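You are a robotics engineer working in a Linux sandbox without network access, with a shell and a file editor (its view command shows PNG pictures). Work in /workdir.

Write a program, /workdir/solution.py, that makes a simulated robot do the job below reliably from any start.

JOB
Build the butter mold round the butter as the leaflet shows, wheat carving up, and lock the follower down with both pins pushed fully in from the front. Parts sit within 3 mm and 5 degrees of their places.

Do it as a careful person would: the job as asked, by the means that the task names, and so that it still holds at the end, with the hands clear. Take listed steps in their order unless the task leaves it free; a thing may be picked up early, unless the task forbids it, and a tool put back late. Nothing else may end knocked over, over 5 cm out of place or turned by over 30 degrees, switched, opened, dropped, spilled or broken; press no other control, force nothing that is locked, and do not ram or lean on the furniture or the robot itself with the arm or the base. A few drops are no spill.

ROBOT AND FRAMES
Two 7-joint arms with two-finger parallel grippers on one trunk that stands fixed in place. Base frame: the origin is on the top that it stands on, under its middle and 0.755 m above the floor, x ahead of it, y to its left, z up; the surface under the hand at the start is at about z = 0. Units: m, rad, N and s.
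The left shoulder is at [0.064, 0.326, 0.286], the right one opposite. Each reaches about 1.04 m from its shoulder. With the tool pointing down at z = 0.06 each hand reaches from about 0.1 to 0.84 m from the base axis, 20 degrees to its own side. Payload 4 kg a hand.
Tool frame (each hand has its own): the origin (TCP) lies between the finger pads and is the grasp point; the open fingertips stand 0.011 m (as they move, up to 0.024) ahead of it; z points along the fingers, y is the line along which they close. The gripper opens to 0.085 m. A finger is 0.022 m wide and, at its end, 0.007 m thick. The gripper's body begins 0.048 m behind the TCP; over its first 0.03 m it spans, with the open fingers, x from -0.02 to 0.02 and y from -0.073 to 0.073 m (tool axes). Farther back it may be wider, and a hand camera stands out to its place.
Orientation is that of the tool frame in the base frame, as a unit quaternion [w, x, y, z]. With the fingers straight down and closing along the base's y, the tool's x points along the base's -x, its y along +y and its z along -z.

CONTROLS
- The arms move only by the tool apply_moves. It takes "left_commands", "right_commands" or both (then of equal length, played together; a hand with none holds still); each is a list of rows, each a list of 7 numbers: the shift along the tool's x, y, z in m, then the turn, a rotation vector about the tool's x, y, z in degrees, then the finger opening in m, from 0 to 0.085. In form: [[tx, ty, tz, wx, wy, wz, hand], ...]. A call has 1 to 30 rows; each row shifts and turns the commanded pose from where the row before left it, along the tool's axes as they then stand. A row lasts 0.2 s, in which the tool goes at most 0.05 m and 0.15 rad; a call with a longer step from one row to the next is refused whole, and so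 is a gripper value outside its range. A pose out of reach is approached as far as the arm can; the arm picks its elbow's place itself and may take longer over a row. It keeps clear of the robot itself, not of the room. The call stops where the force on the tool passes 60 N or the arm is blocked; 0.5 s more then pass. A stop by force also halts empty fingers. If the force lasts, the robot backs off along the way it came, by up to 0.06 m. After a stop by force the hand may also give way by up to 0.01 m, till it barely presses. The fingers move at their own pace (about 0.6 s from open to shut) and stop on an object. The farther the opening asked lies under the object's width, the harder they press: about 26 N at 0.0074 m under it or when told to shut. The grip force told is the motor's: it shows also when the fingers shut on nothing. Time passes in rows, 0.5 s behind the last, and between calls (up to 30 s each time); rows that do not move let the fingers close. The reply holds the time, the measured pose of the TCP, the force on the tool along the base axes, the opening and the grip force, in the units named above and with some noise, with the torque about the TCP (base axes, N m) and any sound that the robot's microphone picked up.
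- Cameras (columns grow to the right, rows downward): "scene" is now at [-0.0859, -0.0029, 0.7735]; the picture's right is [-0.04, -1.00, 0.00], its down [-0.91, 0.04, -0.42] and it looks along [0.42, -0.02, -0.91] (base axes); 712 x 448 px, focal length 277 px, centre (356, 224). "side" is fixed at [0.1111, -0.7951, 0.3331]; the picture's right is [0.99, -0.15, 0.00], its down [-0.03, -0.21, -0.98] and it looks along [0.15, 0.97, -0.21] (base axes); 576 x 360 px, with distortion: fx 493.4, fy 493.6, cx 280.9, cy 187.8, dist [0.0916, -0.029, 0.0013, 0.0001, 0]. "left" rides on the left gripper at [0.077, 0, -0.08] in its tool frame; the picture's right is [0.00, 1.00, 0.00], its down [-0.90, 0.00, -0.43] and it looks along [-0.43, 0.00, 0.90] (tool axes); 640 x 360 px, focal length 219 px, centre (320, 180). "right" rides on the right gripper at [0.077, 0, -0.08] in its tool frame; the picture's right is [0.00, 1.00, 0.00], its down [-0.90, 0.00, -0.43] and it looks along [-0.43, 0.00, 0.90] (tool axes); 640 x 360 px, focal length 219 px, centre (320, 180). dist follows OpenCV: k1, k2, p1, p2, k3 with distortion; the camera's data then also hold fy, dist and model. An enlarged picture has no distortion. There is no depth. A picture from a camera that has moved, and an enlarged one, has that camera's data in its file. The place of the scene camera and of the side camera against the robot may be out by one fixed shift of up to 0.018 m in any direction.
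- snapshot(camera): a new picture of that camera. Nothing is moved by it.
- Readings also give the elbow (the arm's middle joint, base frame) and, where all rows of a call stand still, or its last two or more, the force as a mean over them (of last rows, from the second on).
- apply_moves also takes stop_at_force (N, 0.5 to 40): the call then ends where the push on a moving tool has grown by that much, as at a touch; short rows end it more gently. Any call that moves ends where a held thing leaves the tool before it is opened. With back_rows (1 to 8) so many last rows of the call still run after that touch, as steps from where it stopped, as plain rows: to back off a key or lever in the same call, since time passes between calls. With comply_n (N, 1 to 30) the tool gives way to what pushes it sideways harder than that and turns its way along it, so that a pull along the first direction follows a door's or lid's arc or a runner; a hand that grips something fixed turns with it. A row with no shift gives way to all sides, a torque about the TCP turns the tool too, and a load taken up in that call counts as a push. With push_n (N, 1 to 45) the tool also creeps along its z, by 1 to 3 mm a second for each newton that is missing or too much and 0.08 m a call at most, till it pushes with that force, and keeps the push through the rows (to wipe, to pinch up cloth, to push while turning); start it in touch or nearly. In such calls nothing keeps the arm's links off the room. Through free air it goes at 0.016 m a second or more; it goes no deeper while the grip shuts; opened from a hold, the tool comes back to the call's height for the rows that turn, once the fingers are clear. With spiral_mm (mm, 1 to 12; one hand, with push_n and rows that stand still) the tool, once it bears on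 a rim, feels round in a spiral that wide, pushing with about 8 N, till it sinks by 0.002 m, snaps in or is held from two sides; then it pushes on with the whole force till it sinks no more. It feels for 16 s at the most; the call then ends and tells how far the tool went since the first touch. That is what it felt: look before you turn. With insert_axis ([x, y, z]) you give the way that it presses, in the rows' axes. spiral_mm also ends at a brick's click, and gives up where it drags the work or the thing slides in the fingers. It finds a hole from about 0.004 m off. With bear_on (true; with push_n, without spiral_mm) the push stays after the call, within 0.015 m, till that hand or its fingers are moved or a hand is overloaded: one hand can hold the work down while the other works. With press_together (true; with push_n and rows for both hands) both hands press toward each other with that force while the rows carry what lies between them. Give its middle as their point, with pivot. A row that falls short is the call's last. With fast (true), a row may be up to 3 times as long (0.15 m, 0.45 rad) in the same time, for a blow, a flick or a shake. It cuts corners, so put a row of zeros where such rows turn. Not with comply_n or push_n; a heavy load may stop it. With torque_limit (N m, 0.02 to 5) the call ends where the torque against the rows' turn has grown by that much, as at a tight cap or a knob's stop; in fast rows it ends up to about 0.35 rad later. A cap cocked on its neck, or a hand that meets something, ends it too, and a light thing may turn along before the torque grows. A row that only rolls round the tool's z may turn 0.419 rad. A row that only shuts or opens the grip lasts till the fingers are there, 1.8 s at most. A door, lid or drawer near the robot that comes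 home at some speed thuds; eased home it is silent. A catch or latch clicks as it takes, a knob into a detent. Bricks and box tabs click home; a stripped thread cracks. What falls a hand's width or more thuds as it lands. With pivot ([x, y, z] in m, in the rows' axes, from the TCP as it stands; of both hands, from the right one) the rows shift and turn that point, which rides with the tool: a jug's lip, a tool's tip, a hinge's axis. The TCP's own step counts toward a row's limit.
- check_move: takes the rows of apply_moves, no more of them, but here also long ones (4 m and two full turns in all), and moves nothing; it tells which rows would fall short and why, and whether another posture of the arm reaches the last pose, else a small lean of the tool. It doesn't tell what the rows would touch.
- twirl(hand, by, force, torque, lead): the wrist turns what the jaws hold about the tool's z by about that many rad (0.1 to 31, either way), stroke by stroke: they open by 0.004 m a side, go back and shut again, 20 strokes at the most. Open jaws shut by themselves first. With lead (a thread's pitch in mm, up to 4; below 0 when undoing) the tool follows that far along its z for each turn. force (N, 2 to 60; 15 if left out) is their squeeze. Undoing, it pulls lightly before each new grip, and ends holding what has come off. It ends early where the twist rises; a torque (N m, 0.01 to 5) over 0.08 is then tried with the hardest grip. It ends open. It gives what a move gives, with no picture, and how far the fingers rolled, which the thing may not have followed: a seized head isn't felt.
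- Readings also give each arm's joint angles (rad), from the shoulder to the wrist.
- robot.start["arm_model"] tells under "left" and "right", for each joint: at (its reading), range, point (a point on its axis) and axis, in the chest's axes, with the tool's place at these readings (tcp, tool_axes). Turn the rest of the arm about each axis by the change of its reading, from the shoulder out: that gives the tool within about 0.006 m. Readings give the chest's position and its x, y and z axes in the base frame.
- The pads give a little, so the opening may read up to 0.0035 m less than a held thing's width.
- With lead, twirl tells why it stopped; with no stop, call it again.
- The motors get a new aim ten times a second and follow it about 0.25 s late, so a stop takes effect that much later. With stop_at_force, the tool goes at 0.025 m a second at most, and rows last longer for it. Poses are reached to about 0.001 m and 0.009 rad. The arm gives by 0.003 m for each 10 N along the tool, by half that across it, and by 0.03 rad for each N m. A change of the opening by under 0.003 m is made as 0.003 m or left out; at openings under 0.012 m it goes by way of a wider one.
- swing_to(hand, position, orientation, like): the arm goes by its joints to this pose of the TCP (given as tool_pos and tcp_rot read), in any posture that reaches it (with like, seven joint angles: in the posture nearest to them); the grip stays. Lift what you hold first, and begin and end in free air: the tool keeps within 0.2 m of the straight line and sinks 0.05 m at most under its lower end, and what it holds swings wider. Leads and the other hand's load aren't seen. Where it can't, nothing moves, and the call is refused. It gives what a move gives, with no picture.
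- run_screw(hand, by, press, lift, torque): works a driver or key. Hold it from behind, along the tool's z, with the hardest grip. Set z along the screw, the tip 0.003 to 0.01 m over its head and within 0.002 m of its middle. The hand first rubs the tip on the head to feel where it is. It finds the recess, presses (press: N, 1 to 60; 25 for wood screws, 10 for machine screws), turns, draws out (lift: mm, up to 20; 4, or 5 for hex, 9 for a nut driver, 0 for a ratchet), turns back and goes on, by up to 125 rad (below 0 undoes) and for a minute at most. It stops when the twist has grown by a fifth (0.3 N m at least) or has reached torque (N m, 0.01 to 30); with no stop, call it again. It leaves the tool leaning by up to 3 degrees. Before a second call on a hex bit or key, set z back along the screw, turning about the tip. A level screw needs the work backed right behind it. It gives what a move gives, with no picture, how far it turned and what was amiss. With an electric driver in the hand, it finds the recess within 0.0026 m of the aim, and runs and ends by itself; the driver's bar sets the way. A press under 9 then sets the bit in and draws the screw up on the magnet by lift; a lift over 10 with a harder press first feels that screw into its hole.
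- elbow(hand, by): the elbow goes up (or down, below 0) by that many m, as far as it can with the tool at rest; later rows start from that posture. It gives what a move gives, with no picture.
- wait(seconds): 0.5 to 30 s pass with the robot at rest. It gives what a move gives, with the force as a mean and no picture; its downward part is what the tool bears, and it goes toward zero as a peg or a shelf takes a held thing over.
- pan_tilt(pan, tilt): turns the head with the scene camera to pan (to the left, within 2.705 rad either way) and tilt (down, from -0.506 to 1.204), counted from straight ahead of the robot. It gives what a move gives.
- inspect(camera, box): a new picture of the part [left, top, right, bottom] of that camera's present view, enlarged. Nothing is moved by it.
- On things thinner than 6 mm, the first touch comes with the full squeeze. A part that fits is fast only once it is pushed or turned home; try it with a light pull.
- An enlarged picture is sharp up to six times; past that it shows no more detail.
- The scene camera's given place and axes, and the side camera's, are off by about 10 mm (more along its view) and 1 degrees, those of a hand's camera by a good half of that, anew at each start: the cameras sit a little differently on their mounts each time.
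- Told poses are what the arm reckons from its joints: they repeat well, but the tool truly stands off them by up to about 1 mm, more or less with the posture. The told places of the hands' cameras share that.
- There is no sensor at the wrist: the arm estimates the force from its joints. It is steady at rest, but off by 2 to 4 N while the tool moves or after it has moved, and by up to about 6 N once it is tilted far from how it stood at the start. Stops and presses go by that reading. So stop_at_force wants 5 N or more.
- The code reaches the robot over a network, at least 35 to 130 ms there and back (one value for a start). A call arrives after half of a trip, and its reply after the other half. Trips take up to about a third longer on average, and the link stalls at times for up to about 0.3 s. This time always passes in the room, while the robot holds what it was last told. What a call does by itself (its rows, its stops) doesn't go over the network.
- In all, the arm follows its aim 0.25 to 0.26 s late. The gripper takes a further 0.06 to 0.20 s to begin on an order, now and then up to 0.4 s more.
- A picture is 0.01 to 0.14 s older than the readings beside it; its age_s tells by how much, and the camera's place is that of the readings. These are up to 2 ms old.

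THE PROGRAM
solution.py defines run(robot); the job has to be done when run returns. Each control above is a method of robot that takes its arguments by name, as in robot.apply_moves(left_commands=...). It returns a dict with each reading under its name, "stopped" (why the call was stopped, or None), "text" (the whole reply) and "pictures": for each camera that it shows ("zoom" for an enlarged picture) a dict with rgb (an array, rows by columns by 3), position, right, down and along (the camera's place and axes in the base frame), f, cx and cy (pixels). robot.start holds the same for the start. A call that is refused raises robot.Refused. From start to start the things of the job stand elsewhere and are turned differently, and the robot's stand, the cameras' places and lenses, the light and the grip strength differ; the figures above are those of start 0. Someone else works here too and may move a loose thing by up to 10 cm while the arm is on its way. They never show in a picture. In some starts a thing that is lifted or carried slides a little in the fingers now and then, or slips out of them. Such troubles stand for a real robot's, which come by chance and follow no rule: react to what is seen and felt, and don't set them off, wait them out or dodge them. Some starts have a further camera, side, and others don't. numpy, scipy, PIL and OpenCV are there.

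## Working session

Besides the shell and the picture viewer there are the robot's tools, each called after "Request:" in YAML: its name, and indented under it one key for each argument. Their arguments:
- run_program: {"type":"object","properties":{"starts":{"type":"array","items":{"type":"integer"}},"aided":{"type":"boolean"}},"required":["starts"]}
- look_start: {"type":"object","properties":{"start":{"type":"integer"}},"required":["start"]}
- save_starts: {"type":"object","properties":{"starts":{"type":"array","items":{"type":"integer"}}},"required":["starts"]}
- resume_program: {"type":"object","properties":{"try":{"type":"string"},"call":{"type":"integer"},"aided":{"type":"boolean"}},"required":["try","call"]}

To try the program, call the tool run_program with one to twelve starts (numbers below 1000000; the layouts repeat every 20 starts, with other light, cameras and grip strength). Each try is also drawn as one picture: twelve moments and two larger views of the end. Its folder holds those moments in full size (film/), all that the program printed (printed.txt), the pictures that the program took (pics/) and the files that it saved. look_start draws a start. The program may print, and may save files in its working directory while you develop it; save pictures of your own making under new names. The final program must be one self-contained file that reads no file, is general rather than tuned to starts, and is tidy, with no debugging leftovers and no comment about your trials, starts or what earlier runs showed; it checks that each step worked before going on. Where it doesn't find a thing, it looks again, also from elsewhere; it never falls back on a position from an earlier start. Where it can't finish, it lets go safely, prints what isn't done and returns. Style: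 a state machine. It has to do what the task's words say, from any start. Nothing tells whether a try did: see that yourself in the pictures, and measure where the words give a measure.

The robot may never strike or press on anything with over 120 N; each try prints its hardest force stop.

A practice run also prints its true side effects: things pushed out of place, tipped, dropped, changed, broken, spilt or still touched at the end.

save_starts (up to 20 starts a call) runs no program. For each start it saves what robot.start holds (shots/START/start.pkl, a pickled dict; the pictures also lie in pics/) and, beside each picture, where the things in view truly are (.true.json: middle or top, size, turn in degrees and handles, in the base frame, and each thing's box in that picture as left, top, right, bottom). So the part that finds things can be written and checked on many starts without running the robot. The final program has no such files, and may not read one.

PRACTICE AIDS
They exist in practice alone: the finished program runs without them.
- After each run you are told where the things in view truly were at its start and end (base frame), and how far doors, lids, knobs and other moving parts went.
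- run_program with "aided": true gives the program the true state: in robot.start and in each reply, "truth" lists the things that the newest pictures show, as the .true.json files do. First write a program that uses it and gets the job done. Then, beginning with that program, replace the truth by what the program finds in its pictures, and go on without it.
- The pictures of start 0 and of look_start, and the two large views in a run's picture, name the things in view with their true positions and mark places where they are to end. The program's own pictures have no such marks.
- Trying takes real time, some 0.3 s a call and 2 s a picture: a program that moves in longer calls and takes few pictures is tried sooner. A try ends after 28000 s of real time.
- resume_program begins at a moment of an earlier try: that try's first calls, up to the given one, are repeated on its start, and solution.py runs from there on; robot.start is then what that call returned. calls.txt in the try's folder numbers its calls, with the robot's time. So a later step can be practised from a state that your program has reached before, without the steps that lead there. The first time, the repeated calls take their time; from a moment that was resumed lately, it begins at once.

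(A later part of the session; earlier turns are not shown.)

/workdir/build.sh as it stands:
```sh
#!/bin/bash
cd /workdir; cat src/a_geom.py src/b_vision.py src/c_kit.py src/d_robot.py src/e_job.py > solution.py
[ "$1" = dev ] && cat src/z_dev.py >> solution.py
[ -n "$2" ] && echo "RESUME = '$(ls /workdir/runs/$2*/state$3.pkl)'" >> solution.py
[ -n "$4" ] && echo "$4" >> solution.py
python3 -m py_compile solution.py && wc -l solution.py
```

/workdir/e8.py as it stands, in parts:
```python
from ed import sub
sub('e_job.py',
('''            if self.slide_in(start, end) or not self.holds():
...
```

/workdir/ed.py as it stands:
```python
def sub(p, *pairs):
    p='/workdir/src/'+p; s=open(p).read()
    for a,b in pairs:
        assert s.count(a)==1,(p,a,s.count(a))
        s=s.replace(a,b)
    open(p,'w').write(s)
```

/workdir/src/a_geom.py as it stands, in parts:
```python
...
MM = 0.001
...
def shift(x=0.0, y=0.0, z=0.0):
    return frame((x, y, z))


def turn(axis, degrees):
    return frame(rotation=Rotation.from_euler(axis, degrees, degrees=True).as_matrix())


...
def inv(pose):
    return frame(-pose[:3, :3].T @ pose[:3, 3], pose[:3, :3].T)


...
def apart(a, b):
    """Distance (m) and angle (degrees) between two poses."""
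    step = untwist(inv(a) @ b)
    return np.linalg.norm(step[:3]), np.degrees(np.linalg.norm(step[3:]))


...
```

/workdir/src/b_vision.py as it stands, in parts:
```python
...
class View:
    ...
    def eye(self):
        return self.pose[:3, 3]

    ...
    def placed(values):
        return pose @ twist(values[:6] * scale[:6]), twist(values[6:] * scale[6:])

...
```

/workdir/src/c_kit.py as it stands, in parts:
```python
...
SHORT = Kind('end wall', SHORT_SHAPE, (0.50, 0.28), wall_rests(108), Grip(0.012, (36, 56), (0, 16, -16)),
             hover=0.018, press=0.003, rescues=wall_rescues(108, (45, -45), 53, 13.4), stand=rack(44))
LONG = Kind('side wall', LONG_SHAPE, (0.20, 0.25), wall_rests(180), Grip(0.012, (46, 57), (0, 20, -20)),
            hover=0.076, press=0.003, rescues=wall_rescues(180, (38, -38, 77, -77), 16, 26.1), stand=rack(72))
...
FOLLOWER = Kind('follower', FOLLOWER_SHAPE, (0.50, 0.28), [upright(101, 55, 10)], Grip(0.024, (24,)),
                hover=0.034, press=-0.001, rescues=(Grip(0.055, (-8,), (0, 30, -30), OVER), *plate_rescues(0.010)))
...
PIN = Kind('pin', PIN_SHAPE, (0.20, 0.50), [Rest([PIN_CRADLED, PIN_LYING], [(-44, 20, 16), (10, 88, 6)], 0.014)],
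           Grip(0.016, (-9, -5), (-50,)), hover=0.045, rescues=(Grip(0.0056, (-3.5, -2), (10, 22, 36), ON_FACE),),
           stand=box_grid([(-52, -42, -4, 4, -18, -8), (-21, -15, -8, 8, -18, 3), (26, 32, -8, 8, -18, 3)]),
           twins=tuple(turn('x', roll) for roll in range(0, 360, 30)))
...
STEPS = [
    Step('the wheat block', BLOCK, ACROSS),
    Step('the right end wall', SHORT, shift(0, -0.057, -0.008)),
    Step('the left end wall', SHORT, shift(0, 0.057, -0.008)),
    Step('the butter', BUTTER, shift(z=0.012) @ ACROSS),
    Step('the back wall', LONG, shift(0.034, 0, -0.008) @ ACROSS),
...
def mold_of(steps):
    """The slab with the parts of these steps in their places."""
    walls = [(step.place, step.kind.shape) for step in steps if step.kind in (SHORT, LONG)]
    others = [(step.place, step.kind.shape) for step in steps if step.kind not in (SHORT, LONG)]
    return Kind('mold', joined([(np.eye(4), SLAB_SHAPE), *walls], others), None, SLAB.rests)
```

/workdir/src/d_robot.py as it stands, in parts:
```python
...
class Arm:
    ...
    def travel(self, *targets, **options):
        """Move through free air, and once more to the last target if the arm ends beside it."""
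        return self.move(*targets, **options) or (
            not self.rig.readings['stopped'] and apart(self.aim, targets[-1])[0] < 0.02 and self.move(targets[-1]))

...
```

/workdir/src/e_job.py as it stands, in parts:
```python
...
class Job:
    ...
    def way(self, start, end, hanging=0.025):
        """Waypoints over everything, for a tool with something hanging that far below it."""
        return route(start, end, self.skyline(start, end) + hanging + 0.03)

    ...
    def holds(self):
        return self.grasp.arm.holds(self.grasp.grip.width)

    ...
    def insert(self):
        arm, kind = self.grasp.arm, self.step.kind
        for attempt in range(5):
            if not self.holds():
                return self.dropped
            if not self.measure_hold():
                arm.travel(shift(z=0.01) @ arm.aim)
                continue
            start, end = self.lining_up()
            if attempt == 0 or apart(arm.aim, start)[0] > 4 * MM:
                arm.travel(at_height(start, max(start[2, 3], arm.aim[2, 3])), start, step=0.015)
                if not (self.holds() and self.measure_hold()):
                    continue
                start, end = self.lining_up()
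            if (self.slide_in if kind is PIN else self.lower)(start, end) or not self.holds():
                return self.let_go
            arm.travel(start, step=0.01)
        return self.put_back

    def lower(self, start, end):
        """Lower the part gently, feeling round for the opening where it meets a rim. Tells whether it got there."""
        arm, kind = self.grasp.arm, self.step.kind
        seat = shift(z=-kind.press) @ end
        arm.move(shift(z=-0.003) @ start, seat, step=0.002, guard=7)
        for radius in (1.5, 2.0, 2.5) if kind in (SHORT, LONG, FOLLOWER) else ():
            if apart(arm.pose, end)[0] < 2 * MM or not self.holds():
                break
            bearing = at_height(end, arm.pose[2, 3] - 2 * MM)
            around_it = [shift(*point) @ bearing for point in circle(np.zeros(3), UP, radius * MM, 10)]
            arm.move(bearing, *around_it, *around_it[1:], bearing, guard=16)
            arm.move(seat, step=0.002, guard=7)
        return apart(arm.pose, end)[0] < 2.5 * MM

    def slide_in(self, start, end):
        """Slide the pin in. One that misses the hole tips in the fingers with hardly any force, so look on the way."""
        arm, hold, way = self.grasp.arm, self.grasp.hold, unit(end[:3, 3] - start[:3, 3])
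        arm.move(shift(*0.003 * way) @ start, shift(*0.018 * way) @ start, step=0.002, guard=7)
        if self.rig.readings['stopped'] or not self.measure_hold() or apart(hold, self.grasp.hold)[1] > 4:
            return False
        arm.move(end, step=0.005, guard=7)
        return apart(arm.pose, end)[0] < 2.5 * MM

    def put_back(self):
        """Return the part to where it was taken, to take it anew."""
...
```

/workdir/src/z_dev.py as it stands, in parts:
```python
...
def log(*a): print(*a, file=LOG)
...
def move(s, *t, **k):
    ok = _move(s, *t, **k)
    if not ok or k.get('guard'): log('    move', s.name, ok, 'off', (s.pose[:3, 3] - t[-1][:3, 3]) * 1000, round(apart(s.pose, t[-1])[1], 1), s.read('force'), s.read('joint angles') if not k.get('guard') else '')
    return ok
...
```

```bash
cd /workdir; cat src/c_kit.py src/d_robot.py
```

```text
# ---------------------------------------------------------------- the kit and the leaflet's steps

BOARD_TOP, SLAB_TOP = 12 * MM, 38 * MM
BOARD_CORNERS = np.array([(-90, -320, -26), (160, -320, -26), (160, 320, -26), (-90, 320, -26)]) * MM   # from the slab


@dataclass(eq=False)
class Rest:
    """A way to lie on level ground: the poses over the ground, and the outline at its height."""
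    poses: list
    plan: list
    top: float


@dataclass(eq=False)
class Grip:
    """A way to hold a part. In its axes the fingers close along y and the hand comes down z."""
    width: float
    tips: tuple                 # the heights of the fingertips, the best first, mm
    offsets: tuple = (0,)       # where along x it may be taken, mm
    axes: np.ndarray = field(default_factory=shift)
    slack: float = 0.010        # how much wider the fingers come down

    @property
    def opening(self):
        return self.width + self.slack

    def hold(self, offset, tips, lean=0, yaw=0):
        """The tool's pose in the part's axes."""
        lowest = tips * MM + 0.011 * abs(np.sin(np.radians(lean)))
        return (self.axes @ shift(offset * MM, 0, lowest) @ turn('y', lean) @ turn('z', yaw)
                @ shift(z=fingertip(self.width)) @ DOWN)


@dataclass(eq=False)
class Kind:
    """A kind of part. Its origin is the middle of its underside (of a pin: of its axis), x along its length."""
    name: str
    shape: Shape
    tint: tuple
    rests: list                 # how it lies on level ground
    grip: Grip = None           # how it is held to be put in
    hover: float = 0.0          # how far over its place it is lined up
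    press: float = 0.0          # how far past its place it is lowered, to feel the seat
    rescues: tuple = ()         # how else it may be picked up, to be handed to the other hand
    stand: np.ndarray = None    # the boxes of the rack or cradle that it comes in
    twins: tuple = (np.eye(4), HALF_TURN)       # turns that leave its look unchanged


def upright(length, width, top):
    return Rest([np.eye(4)], [(0, length, width)], top * MM)


ACROSS, ON_FACE, ON_END, OVER = turn('z', 90), turn('x', -90), turn('y', 90), turn('x', 180)


def wall_rests(length):
    """Upright, or fallen on a face."""
    flat = [turn('z', yaw) @ shift(0, 0.034, 0.006) @ turn('x', 90) for yaw in (0, 180)]
    return [upright(length, 12, 68), Rest(flat, [(0, length, 68)], 12 * MM)]


def wall_rescues(length, offsets, ear_z, ear_width):
    """From a face, across the wall's height or by an ear beyond a slot; by its faces, from an end or from below."""
    half, ear_x = length / 2, (length - ear_width) / 2
    ears = [Grip(ear_width * MM, (-4, 0), (0, 5, -5), shift(x * MM, 0, ear_z * MM) @ ON_FACE @ ACROSS, 0.005)
            for x in (ear_x, -ear_x)]
    return (Grip(0.068, (-4, 0), offsets, shift(z=0.034) @ ON_FACE, 0.014), *ears,
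            Grip(0.012, (half - 25, half - 12), (-18, 0, 18), shift(z=0.034) @ ON_END),
            Grip(0.012, (-20, -12), (0, 18, -18), OVER))


def plate_rescues(thickness):
    """By the faces of a plate that stands on a long edge or on an end."""
    middle = shift(z=thickness / 2)
    return (Grip(thickness, (10, 17), (38, -38), middle @ ON_FACE),
            Grip(thickness, (32, 40), (0, 20, -20), middle @ ON_END @ ACROSS))


def rack(length):
    return box_grid(mirrored((-length / 2, length / 2, 7, 15, 0, 13), 1))


SLAB = Kind('slab', SLAB_SHAPE, None, [Rest([shift(z=26 * MM)], [(0, 132, 210), (0, 55, 101)], 26 * MM)])
BLOCK = Kind('wheat block', BLOCK_SHAPE, (0.32, 0.38), [upright(100, 54, 12)],
             Grip(0.054, (2, 6), (0, 12, -12, 24, -24, 33, -33)), hover=0.016, press=0.003,
             rescues=(Grip(0.054, (-10, -6), (30, -30, 39, -39), OVER), *plate_rescues(0.012)))
SHORT = Kind('end wall', SHORT_SHAPE, (0.50, 0.28), wall_rests(108), Grip(0.012, (36, 56), (0, 16, -16)),
             hover=0.018, press=0.003, rescues=wall_rescues(108, (45, -45), 53, 13.4), stand=rack(44))
LONG = Kind('side wall', LONG_SHAPE, (0.20, 0.25), wall_rests(180), Grip(0.012, (46, 57), (0, 20, -20)),
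            hover=0.076, press=0.003, rescues=wall_rescues(180, (38, -38, 77, -77), 16, 26.1), stand=rack(72))
BUTTER = Kind('butter', BUTTER_SHAPE, (0.13, 0.46), [upright(93, 48, 20)],
              Grip(0.050, (3, 8), (0, 10, -10, 20, -20)), hover=0.056, press=-0.001)
FOLLOWER = Kind('follower', FOLLOWER_SHAPE, (0.50, 0.28), [upright(101, 55, 10)], Grip(0.024, (24,)),
                hover=0.034, press=-0.001, rescues=(Grip(0.055, (-8,), (0, 30, -30), OVER), *plate_rescues(0.010)))
PIN_CRADLED, PIN_LYING = shift(z=0.018), shift(z=0.006) @ turn('y', 3.5)
PIN = Kind('pin', PIN_SHAPE, (0.20, 0.50), [Rest([PIN_CRADLED, PIN_LYING], [(-44, 20, 16), (10, 88, 6)], 0.014)],
           Grip(0.016, (-9, -5), (-50,)), hover=0.045, rescues=(Grip(0.0056, (-3.5, -2), (10, 22, 36), ON_FACE),),
           stand=box_grid([(-52, -42, -4, 4, -18, -8), (-21, -15, -8, 8, -18, 3), (26, 32, -8, 8, -18, 3)]),
           twins=tuple(turn('x', roll) for roll in range(0, 360, 30)))


@dataclass(eq=False)
class Step:
    """A part and its place, in the axes of the slab's top (x away from the robot)."""
    name: str
    kind: Kind
    place: np.ndarray


STEPS = [
    Step('the wheat block', BLOCK, ACROSS),
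    Step('the right end wall', SHORT, shift(0, -0.057, -0.008)),
    Step('the left end wall', SHORT, shift(0, 0.057, -0.008)),
    Step('the butter', BUTTER, shift(z=0.012) @ ACROSS),
    Step('the back wall', LONG, shift(0.034, 0, -0.008) @ ACROSS),
    Step('the front wall', LONG, shift(-0.034, 0, -0.008) @ ACROSS),
    Step('the follower', FOLLOWER, shift(z=0.034) @ ACROSS),
    Step('the left pin', PIN, shift(-0.006, 0.031, 0.049)),
    Step('the right pin', PIN, shift(-0.006, -0.031, 0.049)),
]
FENCE = box_grid([(295, 600, -800, 800, 0, 70), (345, 600, -800, 800, 0, 400)])     # before the leaflet, from the slab
SPARE_PLACE = shift(0.2, 0, -SLAB_TOP) @ ACROSS     # on the table behind the board
PIN_TRAVEL = 0.094      # from the tip just before the front wall to the head against it


def mold_of(steps):
    """The slab with the parts of these steps in their places."""
    walls = [(step.place, step.kind.shape) for step in steps if step.kind in (SHORT, LONG)]
    others = [(step.place, step.kind.shape) for step in steps if step.kind not in (SHORT, LONG)]
    return Kind('mold', joined([(np.eye(4), SLAB_SHAPE), *walls], others), None, SLAB.rests)


# ---------------------------------------------------------------- the robot

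OPEN = 0.085
WRIST = 0.31            # from the TCP back to the wrist
FRONT_LANE = 0.20       # sideways travel keeps this far ahead of the trunk


def fingertip(opening):
    """How far the fingertips stand ahead of the TCP."""
    return np.sqrt(0.0575 ** 2 - (opening / 2 - 0.0057) ** 2) - 0.0335


def finger_boxes(opening):
    tip, pad = fingertip(opening) / MM, opening / 2 / MM
    half = [(-11, 11, pad, pad + 8, tip - 12, tip), (-11, 11, pad, pad + 13, tip - 40, tip - 8),
            (-14, 14, pad, pad + 22, tip - 58, tip - 36), (-8, 8, pad, pad + 33, tip - 62, tip - 42),
            (-8, 8, pad, pad / 2 + 53, tip - 80, tip - 58), (-8, 8, 10, 69, -95, tip - 75),
            (-20, 20, 0, pad + 14, -85, -48), (-20, 20, 0.65 * pad + 3, pad + 14, -48, tip - 45)]
    return box_grid([box for side in half for box in mirrored(side, 1)])


def hand_boxes(opening):
    body_and_camera = box_grid([(-40, 40, -43, 43, -310, -85), (40, 100, -46, 46, -115, -78)])
    return np.vstack([finger_boxes(opening), body_and_camera])


def heading(tool):
    """The tool's turn about the vertical, in degrees."""
    r = tool[:3, :3] @ DOWN[:3, :3].T
    return np.degrees(np.arctan2(r[1, 0] - r[0, 1], r[0, 0] + r[1, 1]))


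def route(start, end, height):
    """Waypoints from one pose to another: up to a height, across in front of the trunk, and down."""
    high = [at_height(pose, max(height, pose[2, 3])) for pose in (start, end)]
    ahead = [shift(x=max(0.0, FRONT_LANE - pose[0, 3])) @ pose for pose in high]
    return [high[0], *ahead, high[1], end]


class Camera:
    """A camera, with what has been learnt of its mount and its colour cast."""

    def __init__(self, rig, name):
        self.rig, self.name, self.mount, self.grey = rig, name, np.eye(4), (0.0, 0.1)
        self.whole = View(rig.robot.start['pictures'][name])

    def pose(self):
        return self.whole.pose

    def covers(self):
        return [(arm.pose, (finger_boxes if arm.name == self.name else hand_boxes)(arm.width)) for arm in self.rig.arms]

    def look(self, points=None):
        """A new picture; enlarged, where points are given, so that it just holds them."""
        size = np.array(self.whole.image.shape[1::-1])
        share = 1.0
        if points is not None:
            pixels = np.clip(self.whole.pixels(apply(inv(self.pose() @ self.mount), points)), 0, size)
            share = max(0.2, ((np.ptp(pixels, axis=0) + 12) / size).max())
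        if share > 0.8:
            picture = self.rig.robot.snapshot(camera=self.name)['pictures'][self.name]
        else:
            corner = np.clip((pixels.min(0) + pixels.max(0) - share * size) / 2, 0, (1 - share) * size)
            box = [int(round(v)) for v in (*corner, *(corner + share * size))]
            picture = self.rig.robot.inspect(camera=self.name, box=box)['pictures']['zoom']
        return View(picture, self.mount, self.covers(), self.grey)

    def learn_grey(self, slab, views):
        """Take the colour cast from the grey slab."""
        points = apply(slab, SLAB_SHAPE.core)
        colours = np.vstack([view.sample(view.project(points))[view.shows(points)] for view in views])
        self.grey = np.median(tint_of(colours), axis=0)
        for view in views:
            view.grey = self.grey


class HandCamera(Camera):
    def __init__(self, arm):
        super().__init__(arm.rig, arm.name)
        self.arm, self.on_tool = arm, inv(arm.pose) @ self.whole.pose

    def pose(self):
        return self.arm.pose @ self.on_tool

    def facing(self, eye, target):
        """The tool's pose that has this camera at the eye, under the hand, looking at the target."""
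        along = unit(np.subtract(target, eye))
        right = unit(np.cross(UP, along))
        return frame(eye, np.stack([right, np.cross(along, right), along], 1)) @ inv(self.on_tool)


class Arm:
    """Moves one arm through poses in the base frame. `aim` follows the robot's commanded pose."""

    def __init__(self, rig, name):
        self.rig, self.name, self.side = rig, name, 1 if name == 'left' else -1
        self.shoulder = np.array([0.06, 0.33 * self.side, 0.286])
        self.aim, self.opening, self.emptied = self.pose, OPEN, False
        self.camera = HandCamera(self)
        self.parking = self.camera.facing((0.31, 0.57 * self.side, 0.36), (0.27, 0, 0))

    @property
    def solid(self):
        return self.pose, hand_boxes(self.width)

    def read(self, key):
        return self.rig.readings[f'{self.name}_{key}']

    @property
    def pose(self):
        return frame(self.read('tool_pos'), Rotation.from_quat(np.roll(self.read('tcp_rot'), -1)).as_matrix())

    @property
    def width(self):
        return self.read('width')

    def azimuth(self, tool):
        x, y, _ = apply(tool, [0, 0, -WRIST]) - self.shoulder
        return np.degrees(np.arctan2(y, x))

    def winding(self, tool, near=165):
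        """The tool's heading, counted so that the last joint can follow it."""
        middle = self.azimuth(tool) + self.side * near
        return middle + (heading(tool) - middle + 180) % 360 - 180

    def ease(self, tool):
        """1 for a pose well within reach, 0 for one at its edge."""
        stretch = np.linalg.norm(apply(tool, [0, 0, -WRIST]) - self.shoulder)
        wound = self.side * (self.winding(tool) - self.azimuth(tool))
        return min((stretch - 0.245) / 0.05, (0.73 - stretch) / 0.1, (wound - 10) / 40, (345 - wound) / 40, 1)

    def path(self, targets, step, twist_step):
        poses = [self.aim]
        start = self.winding(self.aim, 180 - np.degrees(self.read('joint angles')[6]))
        for target in targets:
            origin, end = poses[-1], self.winding(target)
            upright_a, upright_b = (turn('z', -yaw) @ frame(rotation=pose[:3, :3])
                                    for yaw, pose in ((start, origin), (end, target)))
            lean, run = untwist(inv(upright_a) @ upright_b), target[:3, 3] - origin[:3, 3]
            angle = np.radians(abs(end - start)) + np.linalg.norm(lean)
            count = int(np.ceil(max(np.linalg.norm(run) / step, angle / twist_step) - 1e-6))
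            for t in np.linspace(0, 1, count + 1)[1:]:
                yaw = start + t * (end - start)
                poses.append(shift(*origin[:3, 3] + t * run) @ turn('z', yaw) @ upright_a @ twist(t * lean))
            start = end
        return poses

    def rows(self, poses):
        steps = [untwist(inv(a) @ b) for a, b in zip(poses, poses[1:])]
        return [[*map(float, step[:3]), *map(float, np.degrees(step[3:])), self.opening] for step in steps]

    def reaches(self, *targets):
        poses = self.path(targets, 0.4, 0.8)
        try:
            reply = self.rig.robot.check_move(**{f'{self.name}_commands': self.rows([*poses, poses[-1]])})
        except self.rig.robot.Refused:
            return False
        return 'fall short' not in reply['text']

    def command(self, rows, **options):
        self.rig.readings = self.rig.robot.apply_moves(**{f'{self.name}_commands': rows}, **options)
        self.emptied |= 'left the tool' in (self.rig.readings['stopped'] or '')
        return self.rig.readings['stopped']

    def move(self, *targets, opening=None, step=0.035, guard=None):
        """Go through the targets; with a guard (N), only up to a touch. Tells whether it got there."""
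        if opening is not None:
            self.opening = float(opening)
        poses = self.path(targets, step, 0.14)
        rows = self.rows([*poses, poses[-1]])
        for first in range(0, len(rows), 30):
            if self.command(rows[first:first + 30], **({'stop_at_force': guard} if guard else {})):
                self.aim = self.pose
                return False
        distance, angle = apart(poses[-1], self.pose)
        arrived = distance < 2 * MM and angle < 1.2
        if guard:
            self.aim = poses[-1]
        else:
            self.aim = poses[-1] @ twist(0.4 * untwist(inv(poses[-1]) @ self.pose)) if arrived else self.pose
        return arrived

    def travel(self, *targets, **options):
        """Move through free air, and once more to the last target if the arm ends beside it."""
        return self.move(*targets, **options) or (
            not self.rig.readings['stopped'] and apart(self.aim, targets[-1])[0] < 0.02 and self.move(targets[-1]))

    def grip(self, opening):
        self.opening = float(opening)
        self.command(self.rows([self.aim, self.aim]))
        self.emptied = self.read('gripper_force') < 0.8

    def pinch(self, width):
        """Close on a soft thing by short strokes, until one of them ends with just enough force to carry it.

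        The jaws squeeze hard once they are asked for much over a millimetre less than the width, so most
        strokes stay short of that.
        """
        for depth in (-0.7, 0.1, 0.6, *np.linspace(0.95, 1.25, 18), 1.4, 1.6, 2.0, 2.8, 3.7, 4.5, 5.3):
            opening, forces = width - depth * MM, []
            self.grip(opening + 3.4 * MM)
            while len(forces) < 3 and min(forces, default=1.0) >= 1.0:
                self.grip(opening)
                forces.append(self.read('gripper_force'))
            if len(forces) == 3 and np.mean(forces) >= 1.45:
                return

    def holds(self, width):
        """Whether a thing of that width is in the fingers; a soft one may press back very little."""
        pressing = self.read('gripper_force') > 0.8 or not self.emptied
        return pressing and abs(self.width - width) < min(6 * MM, 0.6 * width)

    def park(self, height):
        """Stand aside with the open hand, in the posture from which the whole board is in reach."""
        if apart(self.pose, self.parking)[0] > 5 * MM:
            self.move(*route(self.aim, self.parking, height))
        joints = self.read('joint angles')
        if joints[1] < 0 or joints[5] < 0 or apart(self.pose, self.parking)[0] > 5 * MM:
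            if self.pose[2, 3] < 0.24:
                self.move(at_height(self.aim, 0.26))
            self.rig.readings = self.rig.robot.swing_to(
                hand=self.name, position=self.parking[:3, 3].tolist(), like=[-1.0, 0.5, 0.0, 1.3, 0.0, 1.5, 0.0],
                orientation=np.roll(Rotation.from_matrix(self.parking[:3, :3]).as_quat(), 1).tolist())
            self.aim = self.pose
        if self.opening != OPEN:
            self.grip(OPEN)


class Rig:
    def __init__(self, robot):
        self.robot, self.readings = robot, robot.start
        self.arms = [Arm(self, 'left'), Arm(self, 'right')]
        self.scene = Camera(self, 'scene')

    def other(self, arm):
        return self.arms[arm is self.arms[0]]

    def turn_head(self, pan, tilt):
        self.readings = self.robot.pan_tilt(pan=pan, tilt=tilt)
        self.scene.whole = View(self.robot.snapshot(camera='scene')['pictures']['scene'])
```

```bash
cd /workdir; cat src/z_dev.py; cat h7.py; cat lg.sh lg2.sh lg3.sh
```

```text
# ---- development logging
import pickle, time, os
np.set_printoptions(precision=1, suppress=True, linewidth=220)
K6 = np.array([1e3, 1e3, 1e3, 57.296, 57.296, 57.296])
LOG = open('log.txt', 'w', buffering=1); TRUTH = {}; COUNT = [0]
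def log(*a): print(*a, file=LOG)
KEY = {'wheat': BLOCK, 'short': SHORT, 'long': LONG, 'worked': BUTTER, 'follower': FOLLOWER, 'pin': PIN, 'slab': SLAB}
class Spy:
    def __init__(s, robot): s.robot = robot; s.start = robot.start; s.Refused = robot.Refused; s.n = 0; s.last = {}
    def __getattr__(s, name):
        def call(**kw):
            s.n += 1
            try: r = getattr(s.robot, name)(**kw)
            except s.Refused as e: log('    REFUSED', name, e); raise
            if name == 'check_move' and 'fall short' in r['text']: log('    check:', r['text'].replace(' hand would fall short', '')[:110])
            if r.get('stopped'): log(f'    #{s.n} {name} stopped:', r['stopped'][:95])
            if name == 'swing_to': log('    swing', kw['hand'], s.last.get(kw['hand'] + '_joint angles'), '->', r[kw['hand'] + '_joint angles'])
            if 'clock' in r:
                s.last = r
                ex = [l for l in r['text'].split('\n') if not l.startswith(('stopped', 'left', 'right', 'chest', 'head', 'clock'))]
                if ex: log(f'    #{s.n} text', str(ex)[:200])
            if r.get('truth') and r.get('pictures'):
                t = r['truth']; t = t['things'] if isinstance(t, dict) else t
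                for k, kind in KEY.items():
                    new = [u for u in t if k in u['name']]
                    if new: TRUTH[kind] = new
            return r
        return call
def versus(kind, pose):
    kind = KINDS.get(kind.name, SLAB)
    if kind not in TRUTH: return ''
    b = kind.shape.corners; c = apply(pose, (b.min(0) + b.max(0)) / 2)
    if kind is SLAB: c = c + [0, 0, 0.003]
    t = min(TRUTH[kind], key=lambda t: np.linalg.norm(t['centre'] - c))
    return f"err {(c - t['centre']) * 1000} (true yaw {t['yaw']} tilt {t['tilt']})"
def ptxt(pose):
    e = Rotation.from_matrix(pose[:3, :3]).as_euler('ZYX', degrees=True)
    return f'{pose[:3, 3] * 1000} {e}'
def pack(v): return dict(png=cv2.imencode('.png', v.raw)[1], pose=v.pose, f=v.f, centre=v.centre, covers=v.covers, grey=v.grey)
_vinit = View.__init__
def vinit(s, picture, *a, **k): _vinit(s, picture, *a, **k); s.raw = picture['rgb']
View.__init__ = vinit
_best = best_fit
def best_fit(kind, guesses, views, doubt, reach, solids=(), rating=belief):
    import sys
    sure, pose = _best(kind, guesses, views, doubt, reach, solids, rating)
    who = sys._getframe(1).f_code.co_name
    if who in ('held_fit', 'seated_fit'): who = sys._getframe(2).f_code.co_name
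    return note(who, kind, guesses, views, doubt, reach, solids, sure, pose)
_resting = resting_fit
def resting_fit(kind, guesses, views, reach, solids):
    import sys
    sure, pose = _resting(kind, guesses, views, reach, solids)
    return note(sys._getframe(1).f_code.co_name, kind, guesses, views, LOOSE, reach, solids, sure, pose)
def note(who, kind, guesses, views, doubt, reach, solids, sure, pose):
    if who not in ('search', 'loose_fit', '<genexpr>', 'free_fit') and (who != 'still_there' or sure < 0.65):
        COUNT[0] += 1
        log(f'    [{COUNT[0]}] {who} {kind.name} {sure:.2f}', [round(float(belief(kind.shape, kind.tint, pose, [v], solids)), 2) for v in views] if len(views) > 1 else '', ptxt(pose), versus(kind, pose))
        if who not in ('measure_mold', 'still_there') or sure < 0.6:
            pickle.dump(dict(kind=kind.name, guesses=guesses, views=[pack(v) for v in views], doubt=doubt, reach=reach, solids=solids, pose=pose, truth=TRUTH.get(kind)), open(f'fit{COUNT[0]}.pkl', 'wb'))
    return sure, pose
_free = free_fit
def free_fit(kind, near, views, slab, solids):
    t = time.time(); sure, pose = _free(kind, near, views, slab, solids); log('    free_fit took', round(time.time() - t))
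    return note('survey', kind, near, views, LOOSE, 0, solids, sure, pose)
_search = search
def search(kind, view, middle, extent, *a, **k):
    found = _search(kind, view, middle, extent, *a, **k)
    if kind is not SLAB or not found or found[0][0] < 0.75:
        log('    search', kind.name, extent[0], [(round(float(s), 2), *(p[:3, 3] * 1000).round().astype(int).tolist()) for s, p in found[:4]])
    return found
_pinch = Arm.pinch
STROKES = []
_grip = Arm.grip
def grip(s, o): _grip(s, o); STROKES.append(f"{o * 1000:.1f}>{s.width * 1000:.1f}:{s.read('gripper_force')}")
Arm.grip = grip
def pinch(s, w): STROKES.clear(); r = _pinch(s, w); log('    pinch', ' '.join(STROKES)); return r
Arm.pinch = pinch
_move = Arm.move
def move(s, *t, **k):
    ok = _move(s, *t, **k)
    if not ok or k.get('guard'): log('    move', s.name, ok, 'off', (s.pose[:3, 3] - t[-1][:3, 3]) * 1000, round(apart(s.pose, t[-1])[1], 1), s.read('force'), s.read('joint angles') if not k.get('guard') else '')
    return ok
Arm.move = move
KINDS = {k.name: k for k in (SLAB, BLOCK, SHORT, LONG, BUTTER, FOLLOWER, PIN)}
def cams(job): return (job.rig.scene, *(a.camera for a in job.rig.arms))
def save(job, spy):
    start = {k: v for k, v in dict(spy.start).items() if k != 'pictures'}; start['pictures'] = {k: dict(v) for k, v in spy.start['pictures'].items()}
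    return dict(n=spy.n, start=start, readings={k: v for k, v in job.rig.readings.items() if k != 'pictures'}, cams=[(c.mount, c.grey, c.whole.pose) for c in cams(job)], arms=[(a.aim, a.opening) for a in job.rig.arms],
                slab=job.slab, placed={STEPS.index(k): v for k, v in job.placed.items()}, loose=[(p.kind.name, p.pose) for p in job.loose], stands=job.stands)
def restore(job, st):
    job.rig.readings = st['readings']; job.slab = st['slab']; job.placed = {STEPS[k]: v for k, v in st['placed'].items()}; job.mold = mold_of(job.placed)
    job.loose = [Part(KINDS[k], p) for k, p in st['loose']]; job.stands = st.get('stands', [])
    for c, v in zip(cams(job), st['cams']): c.mount, c.grey, c.whole.pose = v
    for a, v in zip(job.rig.arms, st['arms']): a.aim, a.opening = v
RESUME = UNTIL = HOOK = LOST = None
def run(robot):
    spy = Spy(robot); t0 = time.time(); trail = []
    if RESUME:
        st = pickle.load(open(RESUME, 'rb')); spy.start = st['start']; job = Job(spy); restore(job, st); spy.n = st['n']
    else: job = Job(spy)
    for name in STATES:
        def wrap(f=getattr(job, name), name=name):
            trail.append(name)
            if name == 'next_step': pickle.dump(save(job, spy), open(f'state{spy.n}.pkl', 'wb')); return f()
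            log(f"{name} #{spy.n} t={job.rig.readings['clock']} real={time.time() - t0:.0f}", job.step.name if job.step and name == 'find_part' else '',
                job.grasp.name if name == 'approach' else '', (ptxt(job.part.pose), versus(job.part.kind, job.part.pose)) if name == 'take' else '',
                (job.grasp.arm.width, job.grasp.arm.read('gripper_force')) if name in ('carry', 'insert', 'dropped', 'hand_over') else '')
            return f()
        setattr(job, name, wrap)
    if RESUME: job.prepare = job.next_step
    if LOST:
        job.step = next(s for s in STEPS if s not in job.placed); job.rig.readings = spy.wait(seconds=0.5)
        for a in job.rig.arms: a.aim, a.opening = a.pose, min(a.width, OPEN)
        for k, p in LOST[1:]:
            p = min((q for q in job.loose if q.kind is k), key=lambda q: np.linalg.norm(q.middle[:2] - np.array(p) * MM), default=None)
            if p: job.loose.remove(p); k.stand is None or job.stands.append((p.pose, k.stand))
        job.part = Part(job.step.kind, shift(*np.array(LOST[0]) * MM)); job.prepare = job.survey
    if HOOK: HOOK(job, spy)
    if UNTIL is not None:
        inner = job.next_step
        job.next_step = lambda: inner() if len(job.placed) < UNTIL else None
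    job.run()
    for c in (job.rig.scene, *(a.camera for a in job.rig.arms)): log(c.name, untwist(c.mount) * K6, np.array(c.grey) * 100)
    for s, p in job.placed.items(): log(s.name, untwist(inv(nearest_twin(s.kind, s.place, p)) @ p) * K6)
    print({n: trail.count(n) for n in ('find_part', 'approach', 'carry', 'dropped', 'put_back', 'push_pin', 'hand_over', 'survey')}, round(time.time() - t0))
STATES = [n for n in 'next_step prepare find_slab find_part plan_grasp approach take carry dropped insert put_back let_go check push_pin finish hand_over survey'.split() if hasattr(Job, n)]
def HOOK(job, spy):
    lower = job.lower
    def low(start, end):
        d = MISS[STEPS.index(job.step)].pop(0) if MISS.get(STEPS.index(job.step)) else None
        off = np.eye(4)
        if d:
            c = shift(*end[:3, 3]); off = shift(d[0] * MM, d[1] * MM) @ c @ turn('z', d[2]) @ inv(c)
            log('SABOTAGE miss', d); job.grasp.arm.travel(off @ start)
        ok = lower(off @ start, off @ end); log('lower', ok); return ok
    job.lower = low
#!/bin/bash
# condensed log
grep -v "measure_mold mold 0.[789]\|^plan_grasp\|^let_go\|^check #\|^take #\|^insert #\|apply_moves stopped: stopped in row [0-9]* (.* hand): the force on the tool changed" $(ls -d /workdir/runs/$1 2>/dev/null || ls -d /workdir/runs/$1*)/log.txt | sed 's/(true yaw/(/; s/  */ /g; s/\[ /[/g; s/ \]/]/g' | cut -c1-${2:-150}
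#!/bin/bash
/workdir/lg.sh $1 ${3:-125} | sed -n "/$2/,\$p" | grep -v "still_there\|^find_part\|search pin 0.22\|search wheat\|close_in\|check: \|move .* True\|search.*\[\]" | sed 's/\] \[[-0-9., ]*$/]/; s/ real=[0-9]*//; s/ t=[0-9.]*//'
#!/bin/bash
# insertions only
cat $(ls -d /workdir/runs/$1*)/log.txt | awk '/^find_part/{print $1,$5,$6,$7} /^insert/{p=1} /^find_part/{p=0} p' | grep -v "measure_mold\|stopped\|check: \|^insert\|^let_go\|^check #\|search" | sed 's/(true yaw/(/; s/  */ /g; s/\[ /[/g; s/ \]/]/g; s/ real=[0-9]*//' | cut -c1-${2:-120}
```

```bash
cd /workdir; cat t39.py; ls runs | tail -40; for r in runs/044* runs/046*; do echo $r; ./lg3.sh $(basename $r) | awk '/^find_part/{p=($0~/follower/)} p'; done | head -150
```

```text
import re,glob,numpy as np,collections
np.set_printoptions(precision=2,suppress=True,linewidth=200)
rows=[]
for run in sorted(glob.glob('runs/0[234][0-9]_*')):
    if int(run[5:8])<25: continue
    try: L=open(run+'/log.txt').readlines()
    except: continue
    step='';n=0;mold=hold=None;ins=False
    for l in L:
        if l.startswith('find_part'): step=l.split('real=')[1].split(None,1)[1].strip()[4:18]
        if l.startswith('insert'): n=0;ins=True;hold=None
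        if l.startswith(('let_go','put_back','dropped')): ins=False
        m=re.search(r'measure_mold mold ([01]\.\d\d).*err \[(.*?)\]',l)
        if m: mold=np.array(m[2].split(),float)
        m=re.search(r'\[(\d+)\] measure_hold \w+ wall ([01]\.\d\d) (\[.*?\])? ?\[.*?\] \[(.*?)\] err \[(.*?)\]',l)
        if m: hold=np.array(m[5].split(),float); sure=m[3]; no=int(m[1])
        m=re.match(r'\s+move (\w+) (\w+) off \[(.*?)\] [\d.]+ (\[.*?\]) *$',l)
        if m and ins and hold is not None and 'wall' in step:
            off=np.array(m[3].split(),float); rows.append((run[5:],step,m[1],n,off,hold-mold,sure,no)); n+=1
if __name__=='__main__':
  G=collections.defaultdict(list)
  for r in rows:
    if r[3]==0: G[r[1],r[2]].append(r)
  for k,R in sorted(G.items()):
    E=np.array([r[5] for r in R]); bad=[r for r in R if r[4][2]>5.5]
    print(k,len(R),'rel err',E.mean(0),'sd',E.std(0),'first fails',[(r[0][:3]+'_'+r[0][9:],round(float(r[4][2])),round(float(r[5][1]),1)) for r in bad])
030_start31
031_start14
031_start18
031_start5
031_start6
031_start8
031_start9
032_start18
033_start18
034_start18
035_start9
036_start9
037_start9
038_start9
039_start33
040_start33
041_start33
042_start33
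043_start11
043_start15
043_start16
043_start17
043_start19
043_start7
044_start102
044_start125
044_start143
044_start164
044_start186
044_start213
045_start125
046_start301
046_start327
046_start348
046_start370
046_start392
046_start415
046_start437
046_start459
047_start327
runs/044_start102
find_part the follower 
 [62] measure_hold follower 0.70 [0.6, 0.77] [214.8 -21.2 136.9] [-90.3 -0.5 -0.2] err [-1.1 -1. 0.9] ( 90.0 tilt 1)
 [63] measure_hold follower 0.70 [0.6, 0.77] [214.8 -21.2 136.9] [-90.3 -0.5 -0.2] err [-1.1 -1. 0.9] ( 90.0 tilt 1)
 [65] measure_hold follower 0.68 [0.61, 0.74] [214.9 -20.8 107.1] [-89.8 0.1 0.2] err [-1.2 -0.8 1.1] ( 90.0 tilt 0)
 [66] measure_hold follower 0.68 [0.61, 0.74] [214.9 -20.8 107.1] [-89.8 0.1 0.2] err [-1.2 -0.8 1.1] ( 90.0 tilt 0)
 move right True off [0.5 0.6 0.1] 0.4 [0.8, 0.9, 0.7] 
 [68] check follower 0.66 [0.68, 0.62] [216. -19.8 72.6] [-89.9 -0.4 0.2] err [-0.1 0.4 0.6] ( 90.0 tilt 0)
runs/044_start125
find_part the follower 
 [82] measure_hold follower 0.83 [0.82, 0.84] [212.9 -22.1 136.5] [-90. 0.1 -0.1] err [1. -1.2 0.5] ( 90.0 tilt 0)
 [84] measure_hold follower 0.81 [0.79, 0.84] [215. -21. 106.3] [-89.9 0.2 -0.4] err [0.2 -1.1 0.3] ( 90.0 tilt 0)
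 move right True off [0.5 0.4 0.4] 0.1 [-0.8, -0.9, 1.6] 
 [86] check follower 0.83 [0.83, 0.57] [215.9 -20.3 71.7] [-89.9 -0.1 0.1] err [-0.2 -0.2 -0.3] ( 90.0 tilt 0)
runs/044_start143
find_part the follower 
 [65] measure_hold follower 0.76 [0.69, 0.77] [263. -21.1 136.3] [90.1 0.2 0.3] err [-0.9 -0. 0.3] ( 90.0 tilt 0)
 [66] measure_hold follower 0.77 [0.7, 0.77] [262.9 -21.1 136.3] [90.2 0.2 0.3] err [-1. 0. 0.3] ( 90.0 tilt 0)
 [68] measure_hold follower 0.77 [0.63, 0.82] [263.5 -20.3 106.6] [90.1 0.4 0.5] err [-1.3 -0.1 -0.4] ( 90.0 tilt 0)
 [69] measure_hold follower 0.77 [0.63, 0.83] [263.5 -20.3 106.7] [90.1 0.4 0.4] err [-1.3 -0.2 -0.4] ( 90.0 tilt 0)
 move left True off [-0.3 0.6 -0.] 0.3 [2.5, -0.5, 0.6] 
 [71] check follower 0.76 [0.77, 0.72] [263.6 -20.6 72.1] [88.7 -0.2 -0.3] err [-1.5 -0.7 0.1] ( 89.0 tilt 0)
runs/044_start164
find_part the follower 
 [62] measure_hold follower 0.81 [0.81, 0.8] [266.5 27.3 137.2] [89.5 -0.4 0.4] err [-0.3 -1.9 0.2] ( -90.0 tilt 0)
 [64] measure_hold follower 0.80 [0.79, 0.81] [265.4 28.8 106.4] [90. 0.5 0.2] err [0.5 -1. 0.4] ( -90.0 tilt 1)
 move right True off [-0. 0.4 -0.1] 0.2 [0.4, -0.8, 1.7] 
 [66] check follower 0.79 [0.77, 0.73] [266.4 29.6 72.3] [90.2 0. -0.2] err [0.3 -1.4 0.3] ( -90.0 tilt 0)
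runs/044_start186
find_part the follower 
find_part the follower 
 [63] measure_hold follower 0.80 [0.76, 0.84] [267.9 28. 136.4] [90.4 0.8 0.3] err [1.1 -0.7 0.4] ( -90.0 tilt 0)
 [65] measure_hold follower 0.77 [0.74, 0.81] [266.2 28.4 106.2] [89.8 -0.4 -0.2] err [0.1 -0.8 0.2] ( -90.0 tilt 1)
 [66] measure_hold follower 0.77 [0.74, 0.81] [266.2 28.4 106.2] [89.8 -0.4 -0.2] err [0.1 -0.8 0.2] ( -90.0 tilt 1)
 move left True off [0.5 0.3 -0.3] 0.2 [1.7, 0.7, 1.9] 
 [68] check follower 0.84 [0.8, 0.86] [267. 28.3 72.] [89.6 -0.2 -0.1] err [0.9 -1.8 -0.] ( -90.0 tilt 0)
runs/044_start213
find_part the follower 
 [62] measure_hold follower 0.74 [0.78, 0.68] [263. -118.3 135.7] [-89.9 -0.1 -0.1] err [1. 1.8 0.7] ( -90.0 tilt 0)
 [63] measure_hold follower 0.74 [0.78, 0.68] [263. -118.3 135.7] [-89.9 -0.1 -0.1] err [1. 1.8 0.7] ( -90.0 tilt 0)
 [65] measure_hold follower 0.78 [0.73, 0.82] [265.9 -119.7 105.7] [-89.9 -0.2 -0.6] err [0.1 1.4 -0.3] ( -90.0 tilt 0)
 [66] measure_hold follower 0.78 [0.73, 0.82] [265.9 -119.7 105.7] [-89.9 -0.2 -0.6] err [0.1 1.4 -0.3] ( -90.0 tilt 0)
 move left True off [-0.2 0.2 0.] 0.3 [-2.4, -1.4, 1.8] 
 [68] check follower 0.77 [0.77, 0.75] [265. -119.4 72.3] [-90.3 0. -0.5] err [0.2 1.6 0.3] ( -90.0 tilt 0)
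runs/046_start301
find_part the follower 
 [70] measure_hold follower 0.81 [0.79, 0.82] [215. -18.6 135.3] [-89.9 -0.1 -0.4] err [-0.8 1.5 0.3] ( 90.0 tilt 0)
 [72] measure_hold follower 0.81 [0.78, 0.83] [214.3 -18.8 105.8] [-89.9 0.5 -0.2] err [-0.6 0.9 0.8] ( 90.0 tilt 1)
 move right True off [0.2 0.2 0.] 0.2 [0.6, 0.9, 0.2] 
 [74] check follower 0.79 [0.8, 0.54] [214.8 -19.2 71.9] [-89.5 -0.6 0.] err [-0.2 1.1 -0.1] ( 90.0 tilt 0)
runs/046_start327
runs/046_start348
find_part the follower 
 [93] measure_hold follower 0.81 [0.79, 0.82] [265.5 32. 136.1] [-89.8 0.1 -0.3] err [-0.3 1. 0.1] ( -90.0 tilt 0)
 [95] measure_hold follower 0.77 [0.76, 0.76] [264.1 31.9 105.7] [-89.8 0. -0.4] err [-0.7 1.9 0.7] ( -90.0 tilt 0)
 [96] measure_hold follower 0.77 [0.76, 0.76] [264.1 31.9 105.7] [-89.8 0. -0.4] err [-0.7 1.9 0.7] ( -90.0 tilt 0)
 move right True off [0.2 0.3 -0.3] 0.2 [1.3, -0.3, -1.4] 
 [98] check follower 0.79 [0.75, 0.56] [265.2 31.3 71.8] [-90.1 -0.5 -0.2] err [-0.7 1.6 -0.2] ( -90.0 tilt 0)
runs/046_start370
find_part the follower 
find_part the follower 
 [66] measure_hold follower 0.80 [0.79, 0.81] [212.7 -69.2 135.2] [-90.3 -0.4 -0.] err [-1.3 1. 0.2] ( 90.0 tilt 0)
 [68] measure_hold follower 0.83 [0.82, 0.84] [213. -69.2 105.8] [-89.8 0.2 0.1] err [-1.1 0.7 0.8] ( 90.0 tilt 0)
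 move right True off [0.3 0.1 0.3] 0.4 [-0.5, 0.8, 0.8] 
 [70] check follower 0.80 [0.83, 0.56] [213.4 -69.4 71.7] [-90.3 -0.4 -0.4] err [-1.4 0.8 -0.3] ( 90.0 tilt 0)
runs/046_start392
find_part the follower 
 [66] measure_hold follower 0.79 [0.76, 0.82] [262.5 29.1 137.1] [-93. -0.5 -0.1] err [-1.5 -0.6 1.1] ( 87.0 tilt 1)
 [67] measure_hold follower 0.79 [0.76, 0.82] [262.5 29.1 137.1] [-93. -0.5 -0.1] err [-1.5 -0.6 1.1] ( 87.0 tilt 1)
 [69] measure_hold follower 0.77 [0.71, 0.82] [263.2 30.3 106.2] [-89.8 0. -0.3] err [-0.6 0.3 1.2] ( 90.0 tilt 0)
 [70] measure_hold follower 0.77 [0.71, 0.82] [263.2 30.3 106.2] [-89.8 0. -0.3] err [-0.6 0.3 1.2] ( 90.0 tilt 0)
 move right True off [-0.4 -0.2 0.1] 0.1 [-0.5, -1.4, 1.0] 
 [72] check follower 0.77 [0.77, 0.52] [263.7 29.4 71.9] [-89.9 -0.3 -0.1] err [-1.2 -0.5 -0.1] ( 90.0 tilt 0)
runs/046_start415
find_part the follower 
 [61] measure_hold follower 0.82 [0.8, 0.84] [265.9 28.6 136.9] [89.7 -0.2 0.1] err [0. -0.6 -0.1] ( -90.0 tilt 0)
 [63] measure_hold follower 0.82 [0.84, 0.81] [264.9 30.1 106.3] [90.1 -0.4 0.2] err [-0. -1.1 0.3] ( -90.0 tilt 0)
 move right True off [0.3 -0. -0.2] 0.1 [-0.2, 1.1, 0.8] 
 [65] check follower 0.74 [0.78, 0.61] [266.4 29.4 72.4] [89.7 -0.2 -0.2] err [0.3 -0.7 0.4] ( -90.0 tilt 0)
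runs/046_start437
find_part the follower 
 [62] measure_hold follower 0.75 [0.75, 0.74] [263. -66.6 136.2] [-89.8 -0.1 0.1] err [-0. 1.5 0.2] ( -90.0 tilt 0)
 [63] measure_hold follower 0.75 [0.75, 0.74] [263. -66.6 136.2] [-89.8 -0.1 0.1] err [-0. 1.5 0.2] ( -90.0 tilt 0)
 [65] measure_hold follower 0.76 [0.67, 0.83] [265.1 -68.9 106.6] [-89.9 0. -0.8] err [-0.5 2.1 0.6] ( -90.0 tilt 0)
 [66] measure_hold follower 0.76 [0.67, 0.83] [265.1 -68.9 106.6] [-89.9 0. -0.8] err [-0.5 2.1 0.6] ( -90.0 tilt 0)
 move left True off [-0.4 -0.2 0.2] 0.2 [0.4, 0.9, 1.7] 
 [68] check follower 0.76 [0.74, 0.76] [264.7 -68.5 72.1] [-90.7 -0. 0.7] err [-0.6 1.5 0.1] ( -90.0 tilt 0)
runs/046_start459
find_part the follower 
 [66] measure_hold follower 0.67 [0.59, 0.75] [214.8 -21.7 138.2] [-94. -0.3 -0.5] err [0. -0.6 0.2] ( 86.0 tilt 1)
 [67] measure_hold follower 0.67 [0.59, 0.75] [214.8 -21.7 138.2] [-94. -0.3 -0.5] err [0. -0.6 0.2] ( 86.0 tilt 1)
 [69] measure_hold follower 0.64 [0.59, 0.69] [214.7 -21.3 106.7] [-90.4 -0.3 -0.3] err [-0.1 -1.2 0.7] ( 90.0 tilt 0)
 [70] measure_hold follower 0.64 [0.59, 0.69] [214.7 -21.3 106.7] [-90.4 -0.3 -0.3] err [-0.1 -1.2 0.7] ( 90.0 tilt 0)
 move right True off [0.3 0.2 0.1] 0.4 [1.1, -0.8, 1.5] 
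 [72] check follower 0.61 [0.68, 0.53] [215.3 -20.5 72.2] [-89.6 -0.4 -0.1] err [-0.6 -0.3 0.2] ( 90.0 tilt 0)
```

```bash
cd /workdir; cat h6.py; cat > /tmp/e.py <<'EOF'
from ed import sub
sub('e_job.py',
("""            if (self.slide_in if kind is PIN else self.lower)(start, end) or not self.holds():""",
 """            if (self.slide_in if kind in (FOLLOWER, PIN) else self.lower)(start, end) or not self.holds():"""),
("""        for radius in (1.5, 2.0, 2.5) if kind in (SHORT, LONG, FOLLOWER) else ():""",
 """        for radius in (1.5, 2.0, 2.5) if kind in (SHORT, LONG) else ():"""),
('''"""Lower the part gently, feeling round for the opening where it meets a rim. Tells whether it got there."""''',
 '''"""Lower the part gently; a wall that meets a rim feels round for its groove. Tells whether it got there."""'''),
('''"""Slide the pin in. One that misses the hole tips in the fingers with hardly any force, so look on the way."""''',
 '''"""Slide in a part that would tip in the fingers at a rim with hardly any force, looking at it on the way."""'''),
("""        arm.move(end, step=0.005, guard=7)
        return apart(arm.pose, end)[0] < 2.5 * MM

    def put_back""", """        arm.move(shift(z=-self.step.kind.press) @ end, step=0.003, guard=7)
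        return apart(arm.pose, end)[0] < 2.5 * MM

    def put_back"""),
)
EOF
cp /tmp/e.py ./e_tmp.py && python3 e_tmp.py; rm e_tmp.py
cat > h7.py <<'EOF'
def HOOK(job, spy):
    for name in ('lower', 'slide_in'):
        def low(start, end, lower=getattr(job, name)):
            d = MISS[STEPS.index(job.step)].pop(0) if MISS.get(STEPS.index(job.step)) else None
            off = np.eye(4)
            if d:
                c = shift(*end[:3, 3]); off = shift(d[0] * MM, d[1] * MM) @ c @ turn('z', d[2]) @ inv(c)
                log('SABOTAGE miss', d); job.grasp.arm.travel(off @ start)
            ok = lower(off @ start, off @ end); log('lower', ok); return ok
        setattr(job, name, low)
EOF
ls runs/046_start459/state*; grep -n "^find_part" runs/046_start459/log.txt
```

```text
def HOOK(job, spy):
    slide, push = job.slide_in, job.push_pin
    skip = [1]
    def slide_in(start, end):
        d = MISS.pop(0) if MISS else 0
        log('SABOTAGE miss', d); off = shift(*np.array(d) * MM) if d else np.eye(4)
        if d: job.grasp.arm.travel(off @ start)
        ok = slide(off @ start, off @ end); log('slide_in', ok); return ok
    def push_pin():
        if skip and skip.pop():
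            log('SABOTAGE no push'); job.placed[job.step] = job.step.place; job.mold = mold_of(job.placed); return job.next_step
        return push()
    job.slide_in, job.push_pin = slide_in, push_pin
runs/046_start459/state122.pkl
runs/046_start459/state160.pkl
runs/046_start459/state188.pkl
runs/046_start459/state216.pkl
runs/046_start459/state244.pkl
runs/046_start459/state286.pkl
runs/046_start459/state338.pkl
runs/046_start459/state34.pkl
runs/046_start459/state59.pkl
runs/046_start459/state89.pkl
3:find_part #34 t=102.7 real=145 the wheat block   
29:find_part #59 t=149.4 real=232 the right end wall   
53:find_part #89 t=195.9 real=305 the left end wall   
81:find_part #122 t=243.5 real=380 the butter   
102:find_part #160 t=293.2 real=456 the back wall   
123:find_part #188 t=336.3 real=525 the front wall   
144:find_part #216 t=381.3 real=596 the follower   
166:find_part #244 t=423.2 real=657 the left pin   
195:find_part #286 t=499.2 real=777 the right pin   
```

```bash
cd /workdir; cp h7.py h8.py; cat >> h8.py <<'EOF'
    push = job.push_pin; skip = [1]
    def push_pin():
        if skip and skip.pop():
            log('SABOTAGE no push'); job.placed[job.step] = job.step.place; job.mold = mold_of(job.placed); return job.next_step
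        return push()
    job.push_pin = push_pin
EOF
./build.sh dev 046_start459 216 "MISS={6:[(1.2,1.2,0),(0,2.5,0),(2.5,0,0)]}
$(cat h8.py)"
```

```text
1919 solution.py
```

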